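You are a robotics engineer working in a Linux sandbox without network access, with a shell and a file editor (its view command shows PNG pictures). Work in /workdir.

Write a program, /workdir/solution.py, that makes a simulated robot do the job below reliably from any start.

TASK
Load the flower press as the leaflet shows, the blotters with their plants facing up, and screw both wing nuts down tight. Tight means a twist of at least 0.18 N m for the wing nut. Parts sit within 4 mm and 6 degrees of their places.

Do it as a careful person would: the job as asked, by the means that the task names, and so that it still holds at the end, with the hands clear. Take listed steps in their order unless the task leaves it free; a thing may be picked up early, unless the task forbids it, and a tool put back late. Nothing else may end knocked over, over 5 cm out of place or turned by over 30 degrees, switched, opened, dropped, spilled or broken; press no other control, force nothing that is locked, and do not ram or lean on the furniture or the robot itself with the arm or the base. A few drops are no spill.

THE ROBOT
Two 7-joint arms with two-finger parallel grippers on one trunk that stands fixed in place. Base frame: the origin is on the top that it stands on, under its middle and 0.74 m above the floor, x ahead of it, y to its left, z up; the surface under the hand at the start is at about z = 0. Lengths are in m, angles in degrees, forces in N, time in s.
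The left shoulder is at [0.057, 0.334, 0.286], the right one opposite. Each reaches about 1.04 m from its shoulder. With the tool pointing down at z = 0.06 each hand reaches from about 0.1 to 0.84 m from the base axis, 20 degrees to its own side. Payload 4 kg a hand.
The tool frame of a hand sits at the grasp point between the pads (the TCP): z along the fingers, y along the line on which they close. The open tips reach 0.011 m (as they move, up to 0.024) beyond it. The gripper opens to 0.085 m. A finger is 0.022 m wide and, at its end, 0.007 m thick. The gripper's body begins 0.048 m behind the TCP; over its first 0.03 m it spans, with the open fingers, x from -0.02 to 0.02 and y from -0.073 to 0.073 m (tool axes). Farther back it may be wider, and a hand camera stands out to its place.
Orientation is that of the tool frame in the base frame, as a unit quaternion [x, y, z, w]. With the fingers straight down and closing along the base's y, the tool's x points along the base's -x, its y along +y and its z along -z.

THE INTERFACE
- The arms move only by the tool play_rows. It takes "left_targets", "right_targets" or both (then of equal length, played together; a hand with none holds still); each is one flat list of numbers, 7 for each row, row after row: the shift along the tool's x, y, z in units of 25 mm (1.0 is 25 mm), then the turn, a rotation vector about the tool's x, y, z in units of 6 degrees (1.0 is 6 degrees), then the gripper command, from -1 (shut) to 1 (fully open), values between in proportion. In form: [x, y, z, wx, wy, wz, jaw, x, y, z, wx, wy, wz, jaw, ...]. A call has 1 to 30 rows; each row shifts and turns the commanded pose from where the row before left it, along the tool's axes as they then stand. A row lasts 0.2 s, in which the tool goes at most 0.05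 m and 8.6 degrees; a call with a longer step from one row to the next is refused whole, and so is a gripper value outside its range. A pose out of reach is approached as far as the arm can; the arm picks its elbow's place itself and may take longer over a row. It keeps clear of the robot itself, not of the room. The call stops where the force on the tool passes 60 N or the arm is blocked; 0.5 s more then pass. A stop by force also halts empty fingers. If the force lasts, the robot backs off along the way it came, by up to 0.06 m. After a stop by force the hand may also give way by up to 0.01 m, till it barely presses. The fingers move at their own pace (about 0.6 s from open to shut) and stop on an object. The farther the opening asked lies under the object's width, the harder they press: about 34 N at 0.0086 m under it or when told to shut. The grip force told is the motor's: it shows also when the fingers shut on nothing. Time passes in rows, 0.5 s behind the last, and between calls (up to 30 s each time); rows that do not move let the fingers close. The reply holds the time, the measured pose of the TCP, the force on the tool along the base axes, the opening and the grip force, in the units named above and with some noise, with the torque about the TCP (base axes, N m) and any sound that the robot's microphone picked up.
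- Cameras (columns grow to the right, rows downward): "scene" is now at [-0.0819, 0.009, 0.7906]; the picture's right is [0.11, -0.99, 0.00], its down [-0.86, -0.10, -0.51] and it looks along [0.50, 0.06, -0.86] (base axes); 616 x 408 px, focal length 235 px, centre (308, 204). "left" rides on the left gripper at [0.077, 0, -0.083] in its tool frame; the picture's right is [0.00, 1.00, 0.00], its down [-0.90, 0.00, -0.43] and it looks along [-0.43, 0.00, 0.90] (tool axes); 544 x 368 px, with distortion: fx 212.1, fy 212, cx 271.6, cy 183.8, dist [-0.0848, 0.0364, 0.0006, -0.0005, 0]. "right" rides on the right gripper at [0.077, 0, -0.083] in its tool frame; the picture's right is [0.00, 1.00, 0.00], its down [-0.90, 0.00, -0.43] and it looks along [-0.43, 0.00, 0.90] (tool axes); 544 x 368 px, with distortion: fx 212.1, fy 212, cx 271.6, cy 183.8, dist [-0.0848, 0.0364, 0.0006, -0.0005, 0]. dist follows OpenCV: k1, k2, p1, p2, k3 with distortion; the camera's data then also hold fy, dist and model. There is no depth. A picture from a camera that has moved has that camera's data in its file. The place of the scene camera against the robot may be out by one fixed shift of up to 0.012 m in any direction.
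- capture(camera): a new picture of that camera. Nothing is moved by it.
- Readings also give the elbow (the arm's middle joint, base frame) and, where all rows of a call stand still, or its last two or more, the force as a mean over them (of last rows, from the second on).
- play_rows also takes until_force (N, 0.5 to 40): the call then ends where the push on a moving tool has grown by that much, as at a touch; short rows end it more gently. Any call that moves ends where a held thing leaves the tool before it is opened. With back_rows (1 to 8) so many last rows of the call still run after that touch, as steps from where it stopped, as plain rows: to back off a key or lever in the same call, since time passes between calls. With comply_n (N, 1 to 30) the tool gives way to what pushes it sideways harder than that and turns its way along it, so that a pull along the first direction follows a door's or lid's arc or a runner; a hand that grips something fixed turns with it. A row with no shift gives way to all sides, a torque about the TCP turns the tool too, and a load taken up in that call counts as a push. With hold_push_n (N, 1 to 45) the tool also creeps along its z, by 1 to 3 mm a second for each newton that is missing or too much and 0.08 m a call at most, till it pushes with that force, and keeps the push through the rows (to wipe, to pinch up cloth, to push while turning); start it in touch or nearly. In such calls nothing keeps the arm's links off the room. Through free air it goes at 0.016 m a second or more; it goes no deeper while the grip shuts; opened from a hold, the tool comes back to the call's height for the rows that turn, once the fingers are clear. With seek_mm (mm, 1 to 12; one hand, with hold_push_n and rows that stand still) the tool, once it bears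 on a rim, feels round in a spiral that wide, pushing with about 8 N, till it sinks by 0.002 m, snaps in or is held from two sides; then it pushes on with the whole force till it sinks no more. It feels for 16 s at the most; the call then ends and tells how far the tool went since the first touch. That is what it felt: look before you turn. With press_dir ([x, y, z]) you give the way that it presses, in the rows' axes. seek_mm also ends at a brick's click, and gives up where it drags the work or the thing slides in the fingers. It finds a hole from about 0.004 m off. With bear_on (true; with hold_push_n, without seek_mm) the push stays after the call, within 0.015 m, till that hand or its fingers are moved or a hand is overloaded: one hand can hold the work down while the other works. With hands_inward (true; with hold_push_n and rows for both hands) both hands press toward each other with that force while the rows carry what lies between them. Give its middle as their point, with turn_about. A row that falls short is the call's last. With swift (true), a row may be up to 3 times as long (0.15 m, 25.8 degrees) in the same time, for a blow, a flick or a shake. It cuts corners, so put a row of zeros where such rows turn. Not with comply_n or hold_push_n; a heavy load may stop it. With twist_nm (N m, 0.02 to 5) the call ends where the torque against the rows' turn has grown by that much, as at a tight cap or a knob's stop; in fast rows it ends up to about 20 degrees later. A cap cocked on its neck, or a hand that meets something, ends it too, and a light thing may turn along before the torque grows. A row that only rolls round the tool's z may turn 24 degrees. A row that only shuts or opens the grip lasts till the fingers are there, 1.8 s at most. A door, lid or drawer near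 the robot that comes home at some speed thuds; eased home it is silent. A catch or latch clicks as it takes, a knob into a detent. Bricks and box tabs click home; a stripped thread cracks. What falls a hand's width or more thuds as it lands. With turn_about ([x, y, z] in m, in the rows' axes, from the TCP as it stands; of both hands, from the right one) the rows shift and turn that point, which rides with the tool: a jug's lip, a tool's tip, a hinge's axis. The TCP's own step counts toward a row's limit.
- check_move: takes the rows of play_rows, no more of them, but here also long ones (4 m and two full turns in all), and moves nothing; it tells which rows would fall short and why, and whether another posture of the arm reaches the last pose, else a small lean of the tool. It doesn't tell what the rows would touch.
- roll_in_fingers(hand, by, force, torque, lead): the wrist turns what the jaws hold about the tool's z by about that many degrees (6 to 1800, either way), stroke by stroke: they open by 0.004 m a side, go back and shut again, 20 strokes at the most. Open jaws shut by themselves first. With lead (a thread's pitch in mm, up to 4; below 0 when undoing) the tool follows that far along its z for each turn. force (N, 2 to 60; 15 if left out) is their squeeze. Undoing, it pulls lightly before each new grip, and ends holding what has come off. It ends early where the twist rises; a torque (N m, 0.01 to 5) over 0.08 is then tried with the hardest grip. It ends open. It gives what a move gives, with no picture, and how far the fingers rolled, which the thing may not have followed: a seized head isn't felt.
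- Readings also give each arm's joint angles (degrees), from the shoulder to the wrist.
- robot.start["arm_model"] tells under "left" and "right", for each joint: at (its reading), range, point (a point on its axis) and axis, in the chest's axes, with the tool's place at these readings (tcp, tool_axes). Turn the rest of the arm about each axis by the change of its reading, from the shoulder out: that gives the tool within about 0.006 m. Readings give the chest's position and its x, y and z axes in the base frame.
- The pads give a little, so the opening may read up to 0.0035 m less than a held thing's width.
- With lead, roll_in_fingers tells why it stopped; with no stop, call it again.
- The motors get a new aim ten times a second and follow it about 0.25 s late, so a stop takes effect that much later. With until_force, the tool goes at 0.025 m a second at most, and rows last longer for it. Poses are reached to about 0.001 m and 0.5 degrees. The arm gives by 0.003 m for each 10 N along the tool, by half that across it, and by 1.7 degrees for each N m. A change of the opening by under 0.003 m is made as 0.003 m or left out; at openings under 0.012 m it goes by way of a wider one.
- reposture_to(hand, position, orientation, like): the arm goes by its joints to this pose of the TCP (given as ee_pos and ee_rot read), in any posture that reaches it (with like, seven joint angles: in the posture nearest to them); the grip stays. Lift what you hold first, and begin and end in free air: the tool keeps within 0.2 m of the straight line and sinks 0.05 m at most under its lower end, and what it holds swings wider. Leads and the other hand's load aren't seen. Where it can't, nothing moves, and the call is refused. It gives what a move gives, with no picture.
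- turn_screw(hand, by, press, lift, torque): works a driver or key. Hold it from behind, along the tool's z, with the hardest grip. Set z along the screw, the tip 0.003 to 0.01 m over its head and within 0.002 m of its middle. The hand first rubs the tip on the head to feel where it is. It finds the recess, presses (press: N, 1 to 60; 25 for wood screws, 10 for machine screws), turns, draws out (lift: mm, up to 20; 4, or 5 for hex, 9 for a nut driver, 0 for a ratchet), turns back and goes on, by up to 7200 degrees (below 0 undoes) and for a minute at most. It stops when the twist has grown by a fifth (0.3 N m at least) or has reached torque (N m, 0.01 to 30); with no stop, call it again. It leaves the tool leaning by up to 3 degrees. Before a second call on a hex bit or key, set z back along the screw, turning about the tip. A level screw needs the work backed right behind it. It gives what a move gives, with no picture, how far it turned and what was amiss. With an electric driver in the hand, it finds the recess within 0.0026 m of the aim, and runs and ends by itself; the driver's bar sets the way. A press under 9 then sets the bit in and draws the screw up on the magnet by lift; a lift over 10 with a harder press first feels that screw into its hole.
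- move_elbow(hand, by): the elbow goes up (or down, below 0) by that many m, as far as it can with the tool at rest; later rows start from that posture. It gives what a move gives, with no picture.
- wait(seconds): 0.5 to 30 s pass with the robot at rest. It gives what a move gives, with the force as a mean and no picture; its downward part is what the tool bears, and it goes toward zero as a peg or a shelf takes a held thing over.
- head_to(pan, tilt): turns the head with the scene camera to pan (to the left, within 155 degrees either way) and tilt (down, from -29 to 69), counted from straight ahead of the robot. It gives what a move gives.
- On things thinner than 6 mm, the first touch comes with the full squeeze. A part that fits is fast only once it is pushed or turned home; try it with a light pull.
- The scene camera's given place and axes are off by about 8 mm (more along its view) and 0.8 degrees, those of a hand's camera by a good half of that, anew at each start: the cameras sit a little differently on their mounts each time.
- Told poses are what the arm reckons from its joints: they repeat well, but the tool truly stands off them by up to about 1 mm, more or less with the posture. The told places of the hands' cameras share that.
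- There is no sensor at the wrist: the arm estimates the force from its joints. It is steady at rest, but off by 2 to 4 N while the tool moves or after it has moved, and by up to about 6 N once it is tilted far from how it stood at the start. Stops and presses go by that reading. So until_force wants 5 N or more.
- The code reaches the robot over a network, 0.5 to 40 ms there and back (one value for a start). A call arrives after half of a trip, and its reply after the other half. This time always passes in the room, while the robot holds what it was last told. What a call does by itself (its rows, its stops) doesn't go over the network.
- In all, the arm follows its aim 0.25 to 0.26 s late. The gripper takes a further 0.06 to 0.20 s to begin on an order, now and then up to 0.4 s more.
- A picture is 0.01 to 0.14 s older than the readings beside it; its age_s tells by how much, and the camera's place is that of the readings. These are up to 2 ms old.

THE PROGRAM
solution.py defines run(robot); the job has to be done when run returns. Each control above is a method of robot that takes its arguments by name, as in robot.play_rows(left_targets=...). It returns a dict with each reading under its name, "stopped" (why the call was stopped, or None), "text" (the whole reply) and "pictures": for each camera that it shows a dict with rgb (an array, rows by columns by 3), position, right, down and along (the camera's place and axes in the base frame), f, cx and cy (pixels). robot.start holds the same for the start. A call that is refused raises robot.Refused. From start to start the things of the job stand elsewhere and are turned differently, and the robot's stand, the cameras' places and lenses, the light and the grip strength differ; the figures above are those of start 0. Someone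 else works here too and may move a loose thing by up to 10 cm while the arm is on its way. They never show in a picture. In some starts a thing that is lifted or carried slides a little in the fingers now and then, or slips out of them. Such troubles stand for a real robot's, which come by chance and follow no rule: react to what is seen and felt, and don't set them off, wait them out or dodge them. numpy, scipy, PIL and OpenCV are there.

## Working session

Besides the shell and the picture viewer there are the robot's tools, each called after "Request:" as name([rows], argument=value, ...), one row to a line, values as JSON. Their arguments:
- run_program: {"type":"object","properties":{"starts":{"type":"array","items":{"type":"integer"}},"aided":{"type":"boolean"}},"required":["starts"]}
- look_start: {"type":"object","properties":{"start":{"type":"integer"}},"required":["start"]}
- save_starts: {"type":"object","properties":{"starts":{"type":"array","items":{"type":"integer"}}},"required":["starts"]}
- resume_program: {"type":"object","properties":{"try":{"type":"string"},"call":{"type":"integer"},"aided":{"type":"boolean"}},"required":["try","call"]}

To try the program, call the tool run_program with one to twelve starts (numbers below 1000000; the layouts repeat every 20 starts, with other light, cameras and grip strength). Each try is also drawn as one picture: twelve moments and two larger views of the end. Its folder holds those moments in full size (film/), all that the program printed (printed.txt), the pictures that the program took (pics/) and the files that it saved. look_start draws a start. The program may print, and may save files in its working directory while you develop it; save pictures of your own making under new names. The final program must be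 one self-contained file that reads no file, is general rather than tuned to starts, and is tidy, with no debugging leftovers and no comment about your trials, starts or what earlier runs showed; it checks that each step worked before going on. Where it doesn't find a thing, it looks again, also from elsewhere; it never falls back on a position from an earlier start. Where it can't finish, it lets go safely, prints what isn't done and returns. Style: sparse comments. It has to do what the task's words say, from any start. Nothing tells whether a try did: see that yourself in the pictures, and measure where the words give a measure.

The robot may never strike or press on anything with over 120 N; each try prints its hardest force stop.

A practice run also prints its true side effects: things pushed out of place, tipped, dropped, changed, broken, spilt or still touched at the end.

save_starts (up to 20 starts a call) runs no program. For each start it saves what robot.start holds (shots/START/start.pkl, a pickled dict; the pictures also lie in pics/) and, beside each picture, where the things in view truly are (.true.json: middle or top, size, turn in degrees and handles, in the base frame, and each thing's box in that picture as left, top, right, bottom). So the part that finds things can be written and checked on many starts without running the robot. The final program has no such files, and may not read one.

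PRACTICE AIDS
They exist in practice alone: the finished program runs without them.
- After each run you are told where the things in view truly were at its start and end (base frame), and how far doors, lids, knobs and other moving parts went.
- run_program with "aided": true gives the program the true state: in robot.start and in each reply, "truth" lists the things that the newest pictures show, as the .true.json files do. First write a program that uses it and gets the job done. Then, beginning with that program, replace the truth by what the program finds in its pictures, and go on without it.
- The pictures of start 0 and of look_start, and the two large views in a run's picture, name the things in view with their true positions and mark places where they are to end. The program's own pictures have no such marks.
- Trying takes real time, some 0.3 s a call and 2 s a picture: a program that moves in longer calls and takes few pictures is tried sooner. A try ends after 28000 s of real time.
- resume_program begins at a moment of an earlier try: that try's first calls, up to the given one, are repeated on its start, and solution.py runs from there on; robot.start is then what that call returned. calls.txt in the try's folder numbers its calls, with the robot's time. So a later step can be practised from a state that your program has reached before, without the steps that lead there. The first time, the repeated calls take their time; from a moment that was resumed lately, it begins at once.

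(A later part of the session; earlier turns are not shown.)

Request:
run_program(starts=[0,2,10,18,13,9], aided=true)

```text
start 0: the program ran to its end; ended at 121 s after 101 calls; force stops 0; side effects: none; picture: runs/011_start0/film.png
truly, at the start (base frame, m): corrugated card middle [0.56, 0.428, 0.016], turned -137.0 degrees; daisy blotter middle [0.255, 0.029, 0.016], turned -154.0 degrees; corrugated card middle [0.294, -0.052, 0.016], turned -154.0 degrees; fern blotter middle [0.622, 0.362, 0.016], turned -137.0 degrees; corrugated card middle [0.216, 0.11, 0.016], turned -154.0 degrees; press top board middle [0.683, 0.297, 0.02], turned -137.0 degrees; wing nut middle [0.427, 0.434, 0.009], turned 65.0 degrees; wing nut middle [0.413, 0.363, 0.009], turned 84.0 degrees; sheet rest middle [0.255, 0.029, 0.007], turned -154.0 degrees; flower press leaflet middle [0.655, 0.041, 0.133], turned -137.0 degrees; press bottom board middle [0.453, 0.198, 0.032], turned -135.0 degrees; six-sided mold tube middle [0.117, -0.088, 0.038], turned -143.0 degrees; round mold tube middle [0.163, -0.191, 0.038], turned -135.0 degrees; square mold tube middle [0.064, -0.156, 0.038], turned -123.0 degrees; ark mast middle [0.725, 0.795, 0.068], turned -135.0 degrees; sheet rest middle [0.622, 0.362, 0.007], turned -137.0 degrees
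truly, at the end (base frame, m): corrugated card middle [0.56, 0.428, 0.016], turned -137.0 degrees; daisy blotter middle [0.255, 0.029, 0.016], turned -154.0 degrees; corrugated card middle [0.294, -0.052, 0.016], turned -154.0 degrees; fern blotter middle [0.622, 0.362, 0.016], turned -137.0 degrees; corrugated card middle [0.216, 0.11, 0.016], turned -154.0 degrees; press top board middle [0.683, 0.297, 0.02], turned -137.0 degrees; wing nut middle [0.427, 0.434, 0.009], turned 65.0 degrees; wing nut middle [0.413, 0.363, 0.009], turned 84.0 degrees; candle mold leaflet middle [0.133, -0.494, 0.133], turned -135.0 degrees; wick pin middle [-0.138, -0.491, 0.052], turned -135.0 degrees
left cal -122 [-17.1, 38.9, -51.4, 104.5, 36.7, 55.2, 88.3] 0.6161
left cal -62 [-8.8, 30.9, -35.5, 108.7, 23.8, 47.9, 39.6] 0.649
left cal 0 [16.6, 18.1, -2.0, 136.2, 19.3, 1.1, -18.6] 0.6861
left cal 0 [9.8, 36.4, -14.2, 89.5, 7.3, 75.1, -7.2] 0.6259
left cal 63 [22.1, 26.0, 1.4, 109.7, -0.7, 44.3, -61.6] 0.6639
left cal 122 [33.5, 28.2, 17.7, 106.7, -11.4, 46.5, -111.1] 0.656
left press 64 [19.3, 30.2, 1.2, 109.8, -0.9, 40.2, -62.5] 0.65
left wing nut 49 [-10.2, 28.9, 7.6, 116.9, -6.2, 34.6, -43.0] 0.6539
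left wing nut 79 [3.8, 26.7, 12.3, 121.9, -10.4, 32.4, -67.9] 0.6611
left press top board 46 [3.8, 52.0, 2.2, 60.4, -2.1, 67.5, -44.4] 0.5451
left fern blotter 33 [-10.9, 56.9, -3.1, 53.8, -9.0, 85.8, -32.2] 0.516
left corrugated card 26 [-18.0, 50.5, -2.5, 68.0, -7.5, 79.5, -24.3] 0.5539
skip right cal
right cal -61 [60.0, 55.4, 14.2, 51.0, -12.2, 74.8, -55.3] 0.5241
right cal 0 [52.3, 40.1, -1.5, 90.8, 2.5, 23.9, -1.8] 0.608
skip right cal
right cal 62 [45.3, 56.5, -17.5, 50.2, 15.1, 75.0, 54.2] 0.5201
right cal 122 [43.3, 61.4, -28.3, 42.4, 25.1, 80.2, 111.3] 0.4901
right press -8 [51.7, 58.6, -4.1, 49.4, 3.8, 71.9, -9.8] 0.505
right daisy blotter -28 [50.6, 38.9, -5.8, 92.6, -6.6, 66.1, -25.9] 0.6139

start 2: the program ran to its end; ended at 147 s after 109 calls; force stops 0; side effects: none; picture: runs/011_start2/film.png
truly, at the start (base frame, m): corrugated card middle [0.229, 0.233, 0.016], turned -88.0 degrees; daisy blotter middle [0.272, -0.227, 0.016], turned -80.0 degrees; corrugated card middle [0.361, -0.212, 0.016], turned -80.0 degrees; fern blotter middle [0.319, 0.236, 0.016], turned -88.0 degrees; corrugated card middle [0.183, -0.242, 0.016], turned -80.0 degrees; press top board middle [0.39, 0.333, 0.015], turned -59.0 degrees; wing nut middle [0.087, 0.135, 0.009], turned 83.0 degrees; wing nut middle [0.178, -0.12, 0.009], turned 97.0 degrees; press bottom board middle [0.33, 0.01, 0.032], turned -90.0 degrees; flower press leaflet middle [0.602, 0.01, 0.133], turned -91.0 degrees; sheet rest middle [0.272, -0.227, 0.007], turned -80.0 degrees; sheet rest middle [0.319, 0.236, 0.007], turned -88.0 degrees; six-sided mold tube middle [0.295, -0.43, 0.038], turned -98.0 degrees; round mold tube middle [0.4, -0.47, 0.038], turned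 -90.0 degrees
truly, at the end (base frame, m): corrugated card middle [0.229, 0.233, 0.016], turned -88.0 degrees; daisy blotter middle [0.272, -0.227, 0.016], turned -80.0 degrees; corrugated card middle [0.361, -0.212, 0.016], turned -80.0 degrees; fern blotter middle [0.319, 0.236, 0.016], turned -88.0 degrees; corrugated card middle [0.183, -0.242, 0.016], turned -80.0 degrees; press top board middle [0.39, 0.333, 0.015], turned -59.0 degrees; wing nut middle [0.087, 0.135, 0.009], turned 83.0 degrees; wing nut middle [0.208, -0.029, 0.009], turned -175.0 degrees; ark mast middle [0.1, 0.625, 0.068], turned -90.0 degrees; mast stand middle [0.1, 0.625, 0.011], turned -90.0 degrees; cabin roof middle [0.215, 0.68, 0.027], turned -90.0 degrees; purple peg doll middle [-0.03, 0.655, 0.027], turned 180.0 degrees; blue peg doll middle [-0.03, 0.735, 0.027], turned 180.0 degrees; wooden giraffe middle [0.04, 0.867, 0.042], turned -88.0 degrees; wick bar middle [0.225, -0.725, 0.007], turned -87.0 degrees; wooden sheep middle [-0.035, 0.889, 0.02], turned -97.0 degrees
left cal -122 [32.3, 30.5, -21.9, 104.6, 14.9, 47.7, 108.5] 0.6499
left cal -62 [43.2, 26.7, -5.7, 108.6, 3.6, 44.9, 59.2] 0.6621
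left cal 0 [49.4, 18.3, -0.2, 135.9, -15.4, 0.7, 15.8] 0.6849
left cal 0 [58.7, 36.1, 14.1, 89.2, -6.8, 75.8, 7.3] 0.625
left cal 62 [73.5, 28.0, 29.6, 109.9, -18.5, 46.7, -44.0] 0.6558
left cal 122 [83.2, 33.7, 45.7, 106.5, -29.9, 52.3, -93.6] 0.633
left press -40 [50.6, 30.5, 1.0, 109.0, -0.7, 40.4, 40.9] 0.648
left wing nut -8 [77.2, 36.5, 3.1, 100.4, -2.7, 43.3, 10.5] 0.6241
left press top board -46 [26.4, 29.4, 19.5, 114.2, 7.2, 51.0, 45.5] 0.6509
left daisy blotter -11 [71.5, 48.1, 5.2, 68.8, -4.5, 63.1, 14.1] 0.5671
left fern blotter -51 [47.2, 22.8, 13.6, 126.0, 15.1, 44.4, 42.0] 0.6729
right cal -122 [45.1, 31.0, -12.3, 101.4, 8.1, 48.6, -129.1] 0.6471
right cal -62 [33.5, 31.4, -28.9, 105.0, 19.4, 48.4, -80.3] 0.6471
right cal 1 [43.2, 20.2, -9.6, 133.1, 61.3, 3.4, -60.3] 0.6808
right cal 1 [27.2, 45.4, -43.6, 84.3, 24.5, 81.8, -22.6] 0.5843
right cal 63 [11.0, 43.4, -60.7, 104.5, 43.7, 59.2, 22.5] 0.595
right cal 123 [8.8, 53.1, -72.8, 100.8, 54.7, 69.5, 74.3] 0.5428
right press 39 [18.4, 43.8, -52.1, 104.7, 42.6, 53.3, 0.3] 0.5931
right wing nut -4 [58.4, 45.9, -45.7, 99.3, 40.3, 52.4, -38.3] 0.582
right corrugated card 16 [66.1, 69.2, -41.2, 35.5, 39.4, 103.1, 3.3] 0.439

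start 10: the program ran to its end; ended at 114 s after 73 calls; force stops 0; side effects: none; picture: runs/011_start10/film.png
truly, at the start (base frame, m): corrugated card middle [0.189, 0.721, 0.016], turned -97.0 degrees; daisy blotter middle [0.24, 0.199, 0.016], turned -83.0 degrees; corrugated card middle [0.329, 0.21, 0.016], turned -83.0 degrees; fern blotter middle [0.278, 0.71, 0.016], turned -97.0 degrees; corrugated card middle [0.15, 0.187, 0.016], turned -83.0 degrees; press top board middle [0.446, 0.727, 0.016], turned 166.0 degrees; wing nut middle [0.224, 0.33, 0.009], turned 17.0 degrees; wing nut middle [0.125, 0.563, 0.009], turned 165.0 degrees; round mold tube middle [0.35, -0.02, 0.038], turned -90.0 degrees; sheet rest middle [0.278, 0.71, 0.007], turned -97.0 degrees; six-sided mold tube middle [0.245, 0.02, 0.038], turned -98.0 degrees; square mold tube middle [0.255, -0.065, 0.038], turned -78.0 degrees; sheet rest middle [0.24, 0.199, 0.007], turned -83.0 degrees; flower press leaflet middle [0.535, 0.411, 0.133], turned -92.0 degrees; ark mast middle [0.05, 1.075, 0.068], turned -90.0 degrees; candle mold leaflet middle [0.544, -0.255, 0.133], turned -90.0 degrees
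truly, at the end (base frame, m): corrugated card middle [0.189, 0.721, 0.016], turned -97.0 degrees; daisy blotter middle [0.24, 0.199, 0.016], turned -83.0 degrees; corrugated card middle [0.329, 0.21, 0.016], turned -83.0 degrees; fern blotter middle [0.278, 0.71, 0.016], turned -97.0 degrees; corrugated card middle [0.15, 0.187, 0.016], turned -83.0 degrees; press top board middle [0.446, 0.727, 0.016], turned 166.0 degrees; wing nut middle [0.224, 0.33, 0.009], turned 17.0 degrees; wing nut middle [0.125, 0.563, 0.009], turned 165.0 degrees; sheet rest middle [0.278, 0.71, 0.007], turned -97.0 degrees; press bottom board middle [0.28, 0.46, 0.032], turned -90.0 degrees
left cal -124 [-58.4, 14.0, -27.8, 132.6, 11.0, 35.7, 111.9] 0.695
left cal -65 [-48.1, 10.3, -14.6, 136.1, 4.5, 34.0, 59.8] 0.6999
skip left cal
left cal 0 [-35.1, 18.8, -5.2, 120.0, 1.6, 61.1, -1.6] 0.6841
left cal 63 [-22.6, 9.5, 5.4, 136.7, -2.1, 33.8, -60.6] 0.7012
left cal 123 [-12.1, 11.8, 17.8, 133.9, -6.2, 35.1, -115.9] 0.6969
left press 60 [-28.9, 15.5, 2.4, 137.8, -1.2, 26.6, -57.9] 0.6911
skip left wing nut
left wing nut -90 [-86.2, 18.5, -13.8, 140.3, 11.6, 22.3, 77.4] 0.6851
left press top board -52 [-40.7, 52.2, -7.0, 64.3, 21.1, 78.0, 43.0] 0.5437
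left fern blotter 18 [-60.7, 42.7, 7.1, 84.3, -10.9, 72.9, -11.3] 0.5941
left corrugated card 9 [-68.9, 40.5, 9.0, 89.3, -8.5, 70.8, -2.0] 0.605
skip right cal
skip right cal
right cal 0 [84.6, 62.7, 31.8, 46.0, -35.9, 52.5, 15.6] 0.476
skip right cal
skip right cal
skip right cal
skip right press
right daisy blotter 22 [87.2, 60.6, 33.7, 51.1, -18.4, 91.5, 34.8] 0.4889

start 18: the program ran to its end; ended at 147 s after 105 calls; force stops 0; side effects: none; picture: runs/011_start18/film.png
truly, at the start (base frame, m): corrugated card middle [0.222, 0.303, 0.016], turned -101.0 degrees; daisy blotter middle [0.334, -0.251, 0.016], turned -91.0 degrees; corrugated card middle [0.424, -0.253, 0.016], turned -91.0 degrees; fern blotter middle [0.311, 0.286, 0.016], turned -101.0 degrees; corrugated card middle [0.244, -0.249, 0.016], turned -91.0 degrees; press top board middle [0.451, 0.318, 0.017], turned 152.0 degrees; wing nut middle [0.464, -0.033, 0.009], turned 72.0 degrees; wing nut middle [0.179, -0.096, 0.009], turned 2.0 degrees; sheet rest middle [0.334, -0.251, 0.007], turned -91.0 degrees; flower press leaflet middle [0.598, -0.017, 0.133], turned -89.0 degrees; round mold tube middle [0.4, -0.47, 0.038], turned -90.0 degrees; press bottom board middle [0.33, 0.01, 0.032], turned -90.0 degrees; six-sided mold tube middle [0.295, -0.43, 0.038], turned -98.0 degrees; sheet rest middle [0.311, 0.286, 0.007], turned -101.0 degrees; square mold tube middle [0.305, -0.515, 0.038], turned -78.0 degrees
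truly, at the end (base frame, m): corrugated card middle [0.222, 0.303, 0.016], turned -101.0 degrees; daisy blotter middle [0.334, -0.251, 0.016], turned -91.0 degrees; corrugated card middle [0.424, -0.253, 0.016], turned -91.0 degrees; fern blotter middle [0.311, 0.286, 0.016], turned -101.0 degrees; corrugated card middle [0.244, -0.249, 0.016], turned -91.0 degrees; press top board middle [0.451, 0.318, 0.017], turned 152.0 degrees; wing nut middle [0.464, -0.033, 0.009], turned 72.0 degrees; wing nut middle [0.179, -0.096, 0.009], turned 2.0 degrees; ark mast middle [0.1, 0.625, 0.068], turned -90.0 degrees; mast stand middle [0.1, 0.625, 0.011], turned -90.0 degrees; purple peg doll middle [-0.03, 0.655, 0.027], turned -180.0 degrees; blue peg doll middle [-0.03, 0.735, 0.027], turned -180.0 degrees; wooden giraffe middle [0.04, 0.868, 0.042], turned -88.0 degrees; wick bar middle [0.225, -0.725, 0.007], turned -87.0 degrees; wooden sheep middle [-0.035, 0.889, 0.02], turned -97.0 degrees; ark leaflet middle [0.394, 0.8, 0.133], turned -90.0 degrees
left cal -122 [24.7, 33.1, -33.5, 103.9, 23.4, 50.0, 100.4] 0.6399
left cal -62 [33.9, 28.2, -18.5, 107.8, 11.9, 46.0, 51.2] 0.6581
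left cal 0 [50.1, 18.4, 0.5, 135.7, -0.7, 0.9, 1.0] 0.685
left cal 0 [51.2, 35.9, 2.7, 88.6, -1.4, 75.5, 1.4] 0.6259
left cal 63 [64.3, 26.8, 16.9, 109.1, -10.5, 45.5, -52.1] 0.6612
left cal 122 [75.3, 31.1, 33.7, 105.7, -22.0, 49.9, -101.3] 0.644
left press -40 [42.6, 31.3, -10.1, 108.6, 8.3, 40.7, 32.0] 0.646
left wing nut 76 [84.2, 34.6, 14.7, 105.6, -12.7, 41.1, -64.7] 0.6309
left press top board -21 [16.4, 37.9, 14.8, 95.6, -1.0, 65.7, 25.2] 0.6172
left fern blotter 66 [12.1, 19.8, 31.5, 135.2, -40.3, 45.9, -27.3] 0.6799
right cal -122 [41.4, 31.5, -17.8, 101.5, 12.4, 48.8, -133.4] 0.6458
right cal -62 [30.2, 32.7, -34.2, 104.9, 23.6, 49.4, -84.3] 0.6419
right cal 0 [36.9, 21.0, -17.8, 132.7, 72.5, 6.8, -71.6] 0.6789
right cal 0 [25.3, 46.7, -47.6, 84.4, 27.2, 82.7, -25.2] 0.5781
right cal 62 [9.6, 46.2, -65.2, 104.2, 47.7, 62.5, 18.7] 0.581
right cal 122 [8.1, 55.6, -76.1, 100.5, 57.2, 72.7, 72.3] 0.5291
right press 38 [16.4, 46.3, -56.8, 104.5, 47.0, 56.3, -3.6] 0.5801
right wing nut 41 [-1.4, 47.2, -52.6, 102.9, 46.1, 54.1, 0.4] 0.5749
right daisy blotter 55 [-6.3, 35.9, -56.2, 123.7, 48.5, 63.6, 7.2] 0.6299
right corrugated card 3 [60.2, 64.2, -48.1, 49.0, 42.8, 80.3, -16.0] 0.4729

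start 13: the program ran to its end; ended at 139 s after 103 calls; force stops 0; side effects: none; picture: runs/011_start13/film.png
truly, at the start (base frame, m): corrugated card middle [0.547, 0.406, 0.016], turned -123.0 degrees; daisy blotter middle [0.252, -0.008, 0.016], turned -142.0 degrees; corrugated card middle [0.307, -0.079, 0.016], turned -142.0 degrees; fern blotter middle [0.622, 0.356, 0.016], turned -123.0 degrees; corrugated card middle [0.197, 0.063, 0.016], turned -142.0 degrees; press top board middle [0.508, 0.11, 0.006], turned -119.0 degrees; wing nut middle [0.415, -0.013, 0.009], turned -146.0 degrees; flower press leaflet middle [0.604, -0.024, 0.133], turned -135.0 degrees; sheet rest middle [0.252, -0.008, 0.007], turned -142.0 degrees; press bottom board middle [0.417, 0.163, 0.032], turned -135.0 degrees; sheet rest middle [0.622, 0.356, 0.007], turned -123.0 degrees; six-sided mold tube middle [0.081, -0.124, 0.038], turned -143.0 degrees; round mold tube middle [0.127, -0.226, 0.038], turned -135.0 degrees
truly, at the end (base frame, m): corrugated card middle [0.547, 0.406, 0.016], turned -123.0 degrees; daisy blotter middle [0.252, -0.008, 0.016], turned -142.0 degrees; corrugated card middle [0.307, -0.079, 0.016], turned -142.0 degrees; fern blotter middle [0.622, 0.356, 0.016], turned -123.0 degrees; corrugated card middle [0.197, 0.063, 0.016], turned -142.0 degrees; press top board middle [0.508, 0.11, 0.006], turned -119.0 degrees; wing nut middle [0.415, -0.013, 0.009], turned -146.0 degrees; candle mold leaflet middle [0.098, -0.529, 0.133], turned -135.0 degrees; wick pin middle [-0.173, -0.527, 0.052], turned -135.0 degrees
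left cal -123 [155.0, -48.6, 105.7, 111.0, 52.7, 64.7, 73.5] 0.5692
left cal -63 [158.3, -37.2, 119.3, 114.5, 41.0, 53.1, 24.3] 0.6238
left cal 0 [174.3, -18.6, 148.7, 140.8, 104.3, 8.7, -99.7] 0.6861
left cal 0 [162.4, -60.8, 98.1, 95.9, 46.5, 93.1, -47.8] 0.497
left cal 62 [159.0, -43.6, 108.8, 115.0, 49.0, 59.0, -109.3] 0.5951
left cal 122 [167.4, -36.2, 125.3, 111.3, 37.6, 52.0, -156.4] 0.6281
left press 70 [160.3, -45.5, 115.2, 115.1, 51.7, 54.8, -117.6] 0.5851
left press top board 75 [157.3, -59.6, 112.0, 90.8, 37.9, 62.5, -109.8] 0.504
skip left daisy blotter
left fern blotter 46 [144.3, -69.1, 112.2, 60.4, 41.5, 88.0, -73.9] 0.441
left corrugated card 40 [131.0, -65.1, 110.2, 77.7, 41.0, 82.6, -74.4] 0.469
right cal -122 [68.8, 52.6, 30.7, 61.4, -25.3, 72.1, -106.7] 0.539
right cal -62 [63.5, 48.1, 16.4, 66.9, -13.2, 66.6, -53.2] 0.5649
right cal 0 [53.5, 35.2, -0.7, 101.0, 1.5, 18.9, -1.5] 0.6299
right cal 0 [54.2, 65.1, 1.3, 27.8, -1.1, 107.1, 0.5] 0.4629
right cal 62 [46.5, 48.7, -12.4, 66.0, 10.3, 66.3, 55.2] 0.5652
right cal 122 [41.2, 53.5, -26.4, 59.9, 22.2, 71.1, 108.8] 0.539
right press -9 [55.7, 50.9, 3.8, 66.2, -3.3, 63.0, -6.8] 0.5509
right wing nut -8 [46.7, 34.6, 6.4, 104.6, -5.1, 40.8, -3.6] 0.632

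start 9: the program ran to its end; ended at 138 s after 108 calls; force stops 0; side effects: none; picture: runs/011_start9/film.png
truly, at the start (base frame, m): corrugated card middle [0.535, 0.418, 0.016], turned -129.0 degrees; daisy blotter middle [0.182, 0.036, 0.016], turned -156.0 degrees; corrugated card middle [0.219, -0.046, 0.016], turned -156.0 degrees; fern blotter middle [0.605, 0.361, 0.016], turned -129.0 degrees; corrugated card middle [0.145, 0.118, 0.016], turned -156.0 degrees; press top board middle [0.8, 0.221, 0.006], turned -43.0 degrees; wing nut middle [0.415, 0.295, 0.009], turned 62.0 degrees; wing nut middle [0.479, 0.066, 0.009], turned -153.0 degrees; flower press leaflet middle [0.6, -0.039, 0.133], turned -136.0 degrees; sheet rest middle [0.605, 0.361, 0.007], turned -129.0 degrees; press bottom board middle [0.417, 0.163, 0.032], turned -135.0 degrees; ark mast middle [0.689, 0.76, 0.068], turned -135.0 degrees; sheet rest middle [0.182, 0.036, 0.007], turned -156.0 degrees; mast stand middle [0.689, 0.76, 0.011], turned -135.0 degrees; cabin roof middle [0.81, 0.718, 0.027], turned -135.0 degrees; purple peg doll middle [0.619, 0.873, 0.027], turned 135.0 degrees
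truly, at the end (base frame, m): corrugated card middle [0.535, 0.418, 0.016], turned -129.0 degrees; daisy blotter middle [0.182, 0.036, 0.016], turned -156.0 degrees; corrugated card middle [0.219, -0.046, 0.016], turned -156.0 degrees; fern blotter middle [0.605, 0.361, 0.016], turned -129.0 degrees; corrugated card middle [0.145, 0.118, 0.016], turned -156.0 degrees; press top board middle [0.8, 0.221, 0.006], turned -43.0 degrees; wing nut middle [0.415, 0.295, 0.009], turned 62.0 degrees; wing nut middle [0.479, 0.066, 0.009], turned -153.0 degrees; candle mold leaflet middle [0.098, -0.529, 0.133], turned -135.0 degrees; wick pin middle [-0.173, -0.527, 0.052], turned -135.0 degrees
left cal -122 [2.1, 29.6, -28.6, 108.6, 19.0, 46.8, 103.9] 0.653
left cal -62 [12.5, 25.1, -13.2, 112.9, 8.3, 42.9, 54.2] 0.6682
left cal 0 [24.7, 16.2, -0.3, 139.9, -7.2, -1.2, 7.7] 0.6901
left cal 0 [31.4, 33.2, 9.7, 94.2, -4.4, 73.1, 4.8] 0.6371
left cal 62 [45.2, 25.0, 23.8, 113.7, -14.0, 44.4, -48.0] 0.666
left cal 123 [56.8, 29.8, 41.0, 110.7, -25.3, 48.8, -97.1] 0.6488
left press 70 [43.1, 29.5, 24.9, 114.1, -18.3, 40.4, -52.0] 0.6511
left wing nut 67 [26.2, 28.2, 27.8, 122.0, -22.7, 34.6, -44.0] 0.6551
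left wing nut 59 [44.5, 40.3, 19.5, 94.4, -16.5, 48.4, -45.1] 0.6051
left press top board -40 [4.0, 59.5, 2.3, 47.8, -16.9, 58.2, 47.1] 0.4991
left fern blotter 40 [-1.6, 53.6, 20.0, 62.5, -27.3, 84.1, -27.3] 0.5341
left corrugated card 33 [-5.4, 47.2, 22.6, 77.5, -25.8, 78.0, -17.0] 0.57
right cal -121 [50.3, 51.6, -12.0, 59.8, 10.1, 69.7, -127.3] 0.548
right cal -62 [43.5, 50.8, -26.3, 65.6, 21.9, 68.0, -75.2] 0.5539
right cal 0 [33.0, 40.0, -32.4, 100.1, 50.1, 26.8, -42.0] 0.611
right cal 0 [51.1, 65.7, -14.1, 27.6, 11.7, 107.3, -3.7] 0.4599
right cal 62 [39.7, 51.0, -27.5, 65.5, 22.8, 68.3, 47.8] 0.5528
right cal 122 [36.1, 56.5, -39.9, 59.6, 33.6, 73.8, 103.0] 0.522
right press -9 [49.1, 51.9, -10.3, 64.9, 8.9, 64.0, -14.0] 0.546
right daisy blotter -38 [52.4, 36.4, -14.1, 99.6, -5.2, 60.2, -37.5] 0.6251
```

```bash
cd /workdir && cat dev/p1.py && cat dev/p3.py
```

```text
"""Load the flower press (card, daisy, card, fern, card, top board) and tighten both wing nuts.

Poses are 4x4 matrices in the base frame, lengths are in m and angles in degrees.
A sheet's frame lies on its upper face, a nut's on its foot, the press's on the table.
"""
from dataclasses import dataclass
from itertools import product

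import cv2
import numpy as np
from scipy.optimize import least_squares, minimize
from scipy.spatial.transform import Rotation

LAYERS = ('card', 'daisy blotter', 'card', 'fern blotter', 'card', 'top board')
THICKNESS = {'card': 0.004, 'daisy blotter': 0.003, 'fern blotter': 0.003, 'top board': 0.012}
SHEET_HALF = (0.085, 0.027)
HOLE_RADIUS = 0.0043
FRAME_HALF = (0.111, 0.0475)
FRAME_TOP = 0.017
BOLT_X = 0.070
BOLT_TOP = 0.059
LEAFLET = (0.21, 0.0965, 0.265)  # half width, half depth and height of the folded card
HUB_WIDTH = 0.012
WING_SPAN = 0.033
PITCH = 0.001
OPEN = 0.085
CAMERA = np.array([0.077, 0.0, -0.083])
WRIST = 0.3095


class Setback(Exception):
    """A step did not work; it may be tried again."""


# ---------------------------------------------------------------- geometry

def shift(x=0.0, y=0.0, z=0.0):
    pose = np.eye(4)
    pose[:3, 3] = x, y, z
    return pose


def turn(x=0.0, y=0.0, z=0.0):
    pose = np.eye(4)
    pose[:3, :3] = cv2.Rodrigues(np.radians([x, y, z]))[0]
    return pose


def nudge(six):
    """A small motion: three shifts in mm and a rotation vector."""
    return shift(*np.asarray(six[:3]) / 1000) @ turn(*six[3:6])


def rotation_of(pose):
    return Rotation.from_matrix(pose[:3, :3]).as_rotvec(degrees=True)


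def inverse(pose):
    return np.linalg.inv(pose)


def place(pose):
    return pose[:3, 3].copy()


def apply(pose, points):
    return np.asarray(points, float) @ pose[:3, :3].T + pose[:3, 3]


def bearing(vector):
    return np.degrees(np.arctan2(vector[1], vector[0]))


def tilt_of(pose):
    return np.degrees(np.arccos(np.clip(pose[2, 2], -1, 1)))


def wrap(angle, period=360):
    return (angle + period / 2) % period - period / 2


def apart(a, b):
    return np.hypot(*(a[:2, 3] - b[:2, 3]))


def ramp(values, zero, one):
    return np.clip((values - zero) / (one - zero), 0, 1)


def pointing_down(position, yaw, lean=0.0):
    """A tool pose with the camera's side towards yaw; a positive lean raises the camera."""
    return shift(*position) @ turn(z=yaw) @ turn(x=180) @ turn(y=lean)


def swing_and_yaw(tool):
    """Split a tool's orientation into its swing off the vertical and its yaw."""
    axis = np.cross([0, 0, -1], tool[:3, 2])
    sine = np.linalg.norm(axis)
    swing = axis / max(sine, 1e-9) * np.degrees(np.arctan2(sine, -tool[2, 2]))
    return swing, bearing((turn(*-swing) @ tool)[:, 0])


def tip_reach(gap):
    """How far the fingertips stand beyond the TCP; they swing on 57 mm links."""
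    return np.sqrt(0.0571 ** 2 - (gap / 2 - 0.0059) ** 2) - 0.0328


def fingertips(gap):
    return np.array([(x, side * (gap / 2 + y), tip_reach(gap))
                     for x in (-0.011, 0, 0.011) for side in (-1, 1) for y in (0.001, 0.007)])


def hand_outline(gap):
    """Points on the outside of the gripper, its camera and the wrist."""
    tip, knuckle = tip_reach(gap), 0.062 + 0.13 * gap
    corners = [(0.011, gap / 2 + 0.007, tip), (0.014, gap / 2 + 0.022, tip - 0.04),
               (0.02, knuckle, -0.048), (0.02, knuckle, -0.08)]
    corners += [(x, y, z) for z in (-0.1, -0.15, -0.2, -0.25, -0.31)
                for x, y in ((0.045, 0.019), (0.019, 0.045))]
    points = [(a * x, b * y, z) for x, y, z in corners for a in (-1, 1) for b in (-1, 1)]
    points += [(x, b * y, z) for b in (-1, 1) for x, y, z in
               ((0.06, 0.025, -0.08), (0.098, 0.025, -0.07), (0.11, 0.025, -0.1), (0.09, 0.05, -0.16))]
    return np.array(points)


# ---------------------------------------------------------------- arms

class Room:
    """The tall things that hands and loads keep away from."""

    def __init__(self):
        self.posts = [(0.0, 0.0, 0.055, 0.17), (-0.07, 0.0, 0.06, 0.8)]  # x, y, radius, height
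        self.leaflet = None

    def clearance(self, points):
        x, y, z = np.reshape(points, (-1, 3)).T
        gaps = [np.maximum(np.hypot(x - px, y - py) - radius, z - height).min()
                for px, py, radius, height in self.posts]
        if self.leaflet is not None:
            width, depth, height = LEAFLET
            u, v, z = np.abs(apply(inverse(self.leaflet), np.reshape(points, (-1, 3)))).T
            face = ((v - depth) * height + z * depth) / np.hypot(depth, height)
            gaps.append(np.max([u - width, face, z - height], axis=0).min())
        return min(gaps)


class Arm:
    TRAVEL_HEIGHT = 0.11
    PARK_HEIGHT = 0.33

    def __init__(self, robot, side, room):
        self.robot, self.side, self.room = robot, side, room
        self.outward = 1 if side == 'left' else -1
        self.state = robot.start
        joints = np.array(robot.start['arm_model'][side]['point']) + robot.start['chest position']
        self.shoulder = np.array([*joints[0][:2], joints[1][2]])
        room.posts.append((*self.shoulder[:2], 0.05, 0.4))
        self.aim = self.pose
        self.opening = OPEN
        self.load = np.empty((0, 3))
        self.mount = np.eye(4)
        self.table_colour = None
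        self.parked = False

    def read(self, name):
        return self.state[f'{self.side}_{name}']

    @property
    def pose(self):
        pose = shift(*self.read('ee_pos'))
        pose[:3, :3] = Rotation.from_quat(self.read('ee_rot')).as_matrix()
        return pose

    @property
    def gap(self):
        return self.read('finger_gap')

    def reach_margin(self, tool):
        stretch = np.linalg.norm(apply(tool, (0, 0, -WRIST)) - self.shoulder)
        return min(stretch - 0.238, 0.728 - stretch)

    def azimuth(self, tool):
        return bearing(apply(tool, (0, 0, -WRIST)) - self.shoulder)

    def roll(self, tool):
        """The tool's yaw counted from the middle of the wrist's range."""
        return wrap(swing_and_yaw(tool)[1] - self.azimuth(tool))

    def clearance(self, tools, gap):
        outline = np.vstack([hand_outline(gap), self.load])
        return self.room.clearance([apply(tool, outline) for tool in tools])

    def strain(self, tools, gap):
        """How awkward these poses are for this arm; infinite where it cannot take them."""
        margin = min(map(self.reach_margin, tools))
        roll = max(abs(self.roll(tool)) for tool in tools)
        if margin < 0 or roll > 160:
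            return np.inf
        clearance = self.clearance(tools, gap)
        if clearance < 0.002:
            return np.inf
        return 2 * ramp(margin, 0.025, 0) + 4 * ramp(clearance, 0.02, 0) + (roll / 120) ** 4

    def rows(self, poses):
        rows, last = [], self.aim
        for pose in poses:
            step = inverse(last) @ pose
            rows += [*place(step) / 0.025, *rotation_of(step) / 6, self.opening / OPEN * 2 - 1]
            last = pose
        return {f'{self.side}_targets': [float(value) for value in rows]}

    def play(self, poses, **limits):
        """Follow the poses, one a row. False where the arm stopped or fell short."""
        self.parked = False
        for first in range(0, len(poses), 30):
            part = poses[first:first + 30]
            self.state = self.robot.play_rows(**self.rows(part), **limits)
            self.aim = part[-1]
            miss = inverse(self.aim) @ self.pose
            short = np.linalg.norm(place(miss)) > 0.003 or np.linalg.norm(rotation_of(miss)) > 1.5
            if self.state['stopped'] or (short and 'out of reach' in self.state['text']):
                self.aim = self.pose
                return False
        return True

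    def line(self, goal, step=0.025, degrees=7.0, **limits):
        start, way = self.aim, place(goal) - place(self.aim)
        rotation = rotation_of(inverse(start) @ goal)
        count = int(max(np.linalg.norm(way) / step, np.linalg.norm(rotation) / degrees)) + 1
        return self.play([shift(*way * part) @ start @ turn(*rotation * part)
                          for part in np.arange(1, count + 1) / count], **limits)

    def rise(self, height, step=0.02):
        return self.line(shift(z=height) @ self.aim, step)

    def rest(self):
        self.state = self.robot.wait(seconds=0.5)

    def settle(self, goal, within=0.0004):
        """Go to a nearby pose in free air and trim away what the servos leave."""
        if not self.line(goal, 0.015):
            raise Setback('the arm does not get to its place')
        for _ in range(4):
            self.rest()
            miss = inverse(self.pose) @ goal
            offset, rotation = place(miss), rotation_of(miss)
            if np.linalg.norm(offset * (1, 1, 0.5)) < within and np.abs(rotation * (0.5, 0.5, 1)).max() < 0.25:
                break
            self.play([goal @ shift(*0.7 * offset) @ turn(*0.5 * rotation)])
            self.aim = goal

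    def grip(self, opening):
        self.opening = opening
        self.play([self.aim])
        for _ in range(3):
            before = self.gap
            self.play([self.aim])
            if abs(self.gap - before) < 0.0007:
                break

    def sweep(self, start, goal, bulge):
        """Poses on an arc round the shoulder, with the wrist turning through its own range."""
        ends = []
        for tool in (start, goal):
            out = place(tool) - self.shoulder
            swing, _ = swing_and_yaw(tool)
            ends.append(np.r_[np.hypot(*out[:2]), bearing(out), tool[2, 3],
                              self.azimuth(tool) + self.roll(tool), swing])
        wound = -self.outward * self.read('joint angles')[6]
        ends[0][3] += 360 * round((wound - self.roll(start)) / 360)
        change = ends[1] - ends[0]
        arc = np.radians(change[1]) * (max(ends[0][0], ends[1][0]) + abs(bulge))
        length = np.linalg.norm([abs(change[0]) + 3 * abs(bulge), arc, change[2]])
        count = int(max(length / 0.03, np.linalg.norm(change[3:]) / 7)) + 1
        poses = []
        for part in np.arange(1, count + 1) / count:
            radius, azimuth, z, yaw, *swing = ends[0] + part * change
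            out = apply(turn(z=azimuth), (radius + bulge * np.sin(np.pi * part), 0, 0))
            poses.append(shift(*(self.shoulder + out)[:2], z) @ turn(*swing) @ pointing_down((0, 0, 0), yaw))
        return poses

    def route(self, goal):
        def column(tool, height):
            count = int(np.ceil(max(height - tool[2, 3], 0) / 0.025))
            return [shift(z=dz) @ tool for dz in np.linspace(0, height - tool[2, 3], count + 1)]

        floor = self.TRAVEL_HEIGHT if self.room.leaflet is not None else self.PARK_HEIGHT
        best, best_room = None, -np.inf
        enough = min(0.025, self.clearance([self.aim, goal], self.gap) - 0.002)
        for height, bulge in product((floor, 0.2, self.PARK_HEIGHT), (0, -0.06, 0.06, -0.14)):
            up, down = column(self.aim, max(height, floor)), column(goal, max(height, floor))
            poses = up[1:] + self.sweep(up[-1], down[-1], bulge) + down[-2::-1]
            room = min(self.clearance(poses, self.gap), enough)
            room += min(min(map(self.reach_margin, poses)) + 0.002, 0)
            if room > best_room:
                best, best_room = poses, room
            if room >= enough:
                break
        return best

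    def can_reach(self, *goals):
        poses = self.route(goals[0])
        poses = poses[::-(len(poses) // 24 + 1)][::-1] + list(goals[1:])
        return 'fall short' not in self.robot.check_move(**self.rows(poses))['text']

    def raise_elbow(self):
        self.state = self.robot.move_elbow(hand=self.side, by=0.3)

    def travel(self, goal):
        if not self.play(self.route(goal)):
            if self.state['stopped']:
                raise Setback('the move was stopped')
            self.raise_elbow()
            if not self.play(self.route(goal)):
                raise Setback('the arm does not get there')
        if np.linalg.norm(place(self.pose) - place(goal)) > 0.002:
            self.aim = self.pose
            self.line(goal)

    def overlook(self, azimuth, radius):
        """A pose above everything on the table."""
        out = self.shoulder + apply(turn(z=azimuth), (radius, 0, 0))
        return pointing_down((*out[:2], self.PARK_HEIGHT), azimuth)

    def park(self):
        if not self.parked:
            azimuth = self.azimuth(self.aim)
            radius = np.clip(np.hypot(*(place(self.aim) - self.shoulder)[:2]), 0.2, 0.6)
            self.travel(self.overlook(azimuth, radius) @ turn(z=-np.clip(self.roll(self.aim), -150, 150)))
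            self.travel(self.overlook(85 * self.outward, 0.36))
            self.raise_elbow()
            self.parked = True

    def look(self):
        self.rest()
        picture = self.robot.capture(camera=self.side)['pictures'][self.side]
        view = View(picture, self.mount, self.table_colour, self.pose, self.gap)
        self.table_colour = view.table_colour
        return view
```

```bash
cd /workdir && cat dev/collect.py && cat dev/mont.py && cat dev/tab.py && ls runs runs/011_start0 shots/0
```

```text
import pickle
class View:
    def __init__(s, picture, mount, tc, tool, gap): s.d = dict(picture=picture, tool=tool, gap=gap); s.table_colour = None
def run(robot):
    room = Room(); arms = [Arm(robot, s, room) for s in ('left', 'right')]; out = []
    for a in arms: a.park()
    T = {}
    for pan, tilt in (robot.start['head pan, tilt'], (0, 62), (40, 58)):
        robot.head_to(pan=pan, tilt=tilt); r = robot.capture(camera='scene'); out.append(('scene', None, dict(picture=r['pictures']['scene'], tool=None, gap=None)))
        for t in r['truth'] + robot.start['truth']: T[t['name'], tuple(t['centre'])] = t
    tp = lambda t: shift(*t['centre'][:2]) @ turn(z=t['yaw'])
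    get = lambda n: [t for t in T.values() if n in t['name']]
    room.leaflet = tp(get('flower press leaflet')[0])
    press = tp(get('bottom board')[0]) if get('bottom board') else shift(.28, .46) @ turn(z=-90)
    def shot(a, tag, cands):
        cands = sorted(cands, key=lambda c: a.strain([c], OPEN))
        if not np.isfinite(a.strain(cands[:1], OPEN)) or not a.can_reach(cands[0]): print('skip', a.side, tag); return
        try: a.travel(cands[0])
        except Setback as e: print(a.side, tag, e, a.state['text']); return
        a.rest(); r = robot.capture(camera=a.side); out.append((tag, a.side, dict(picture=r['pictures'][a.side], tool=a.pose, gap=a.gap, truth=r['truth'])))
        print(a.side, tag, round(a.roll(a.pose)), a.read('joint angles'), a.read('elbow')[2])
    for a in arms:
        az = bearing(place(press) - a.shoulder)
        for roll, lean, z in ((-120, 0, .13), (-60, 0, .13), (0, 25, .13), (0, -20, .15), (60, 0, .13), (120, 0, .13)):
            shot(a, 'cal', [pointing_down((*press[:2, 3], z), az + roll, lean) @ shift(-.02 + 0 * lean)])
        y = bearing(press[:, 0])
        shot(a, 'press', [pointing_down((*press[:2, 3], .1), y + f) for f in (0, 180)])
        for t in get('wing nut') + get('top board') + get('blotter') + get('card')[:1]:
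            if min(arms, key=lambda b: abs(np.hypot(*(t['centre'] - b.shoulder)[:2]) - .42)) is not a: continue
            if 'nut' in t['name']: shot(a, t['name'], [pointing_down((*t['centre'][:2], .085), t['yaw'] + f) @ shift(-x) for f in (0, 180) for x in (.07, .03, 0)])
            else: shot(a, t['name'], [pointing_down((*t['centre'][:2], .115), t['yaw'] + f, l) for l in (0, 20, -20) for f in (0, 180)])
        a.park()
    pickle.dump((list(T.values()), out), open('data.pkl', 'wb'))
import sys,pickle,numpy as np
from PIL import Image
def load(f):
    if f.endswith('.pkl'):
        d=pickle.load(open(f,'rb')); return Image.fromarray(np.array(list(d['pictures'].values())[0]['rgb']).astype('uint8'))
    return Image.open(f).convert('RGB')
def mont(ims,out,cols=2,sc=1.0):
    w=int(max(i.width for i in ims)*sc);h=int(max(i.height for i in ims)*sc)
    M=Image.new('RGB',(w*cols,h*((len(ims)+cols-1)//cols)))
    for k,i in enumerate(ims): M.paste(i.resize((int(i.width*sc),int(i.height*sc)),Image.LANCZOS),(k%cols*w,k//cols*h))
    M.save(out)
if __name__=='__main__':
    mont([load(f) for f in sys.argv[4:]],sys.argv[1],int(sys.argv[2]),float(sys.argv[3]))
import json,pickle,sys
for s in range(20):
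    d=pickle.load(open(f'shots/{s}/start.pkl','rb'))
    T={}
    for c in('scene','left','right'):
        for t in json.load(open(f'shots/{s}/pics/000_{c}.true.json'))['things']:
            T[(t['name'],tuple(t['centre']))]=t
    print('==',s,d['left_ee_pos'],d['right_ee_pos'],d['head pan, tilt'],d['chest position'],d['pictures']['scene']['position'],d['pictures']['scene']['f'],d['pictures']['left']['f'],d['left_ee_rot'])
    for k in sorted(T):
        t=T[k]; print('  ',t['name'],t['centre'],t['size'],t['yaw'],t['tilt'],{a:b for a,b in t.items() if a not in('name','centre','size','yaw','tilt','box','foot_top_z')} or '')
runs:
002_start5
003_start5
004_start5
005_start5
006_start5
007_start5
008_start5
009_start5
010_start11
011_start0
011_start10
011_start13
011_start18
011_start2
011_start9

runs/011_start0:
calls.txt
data.pkl
film
film.png
pics
printed.txt
solution.py

shots/0:
pics
start.pkl
```

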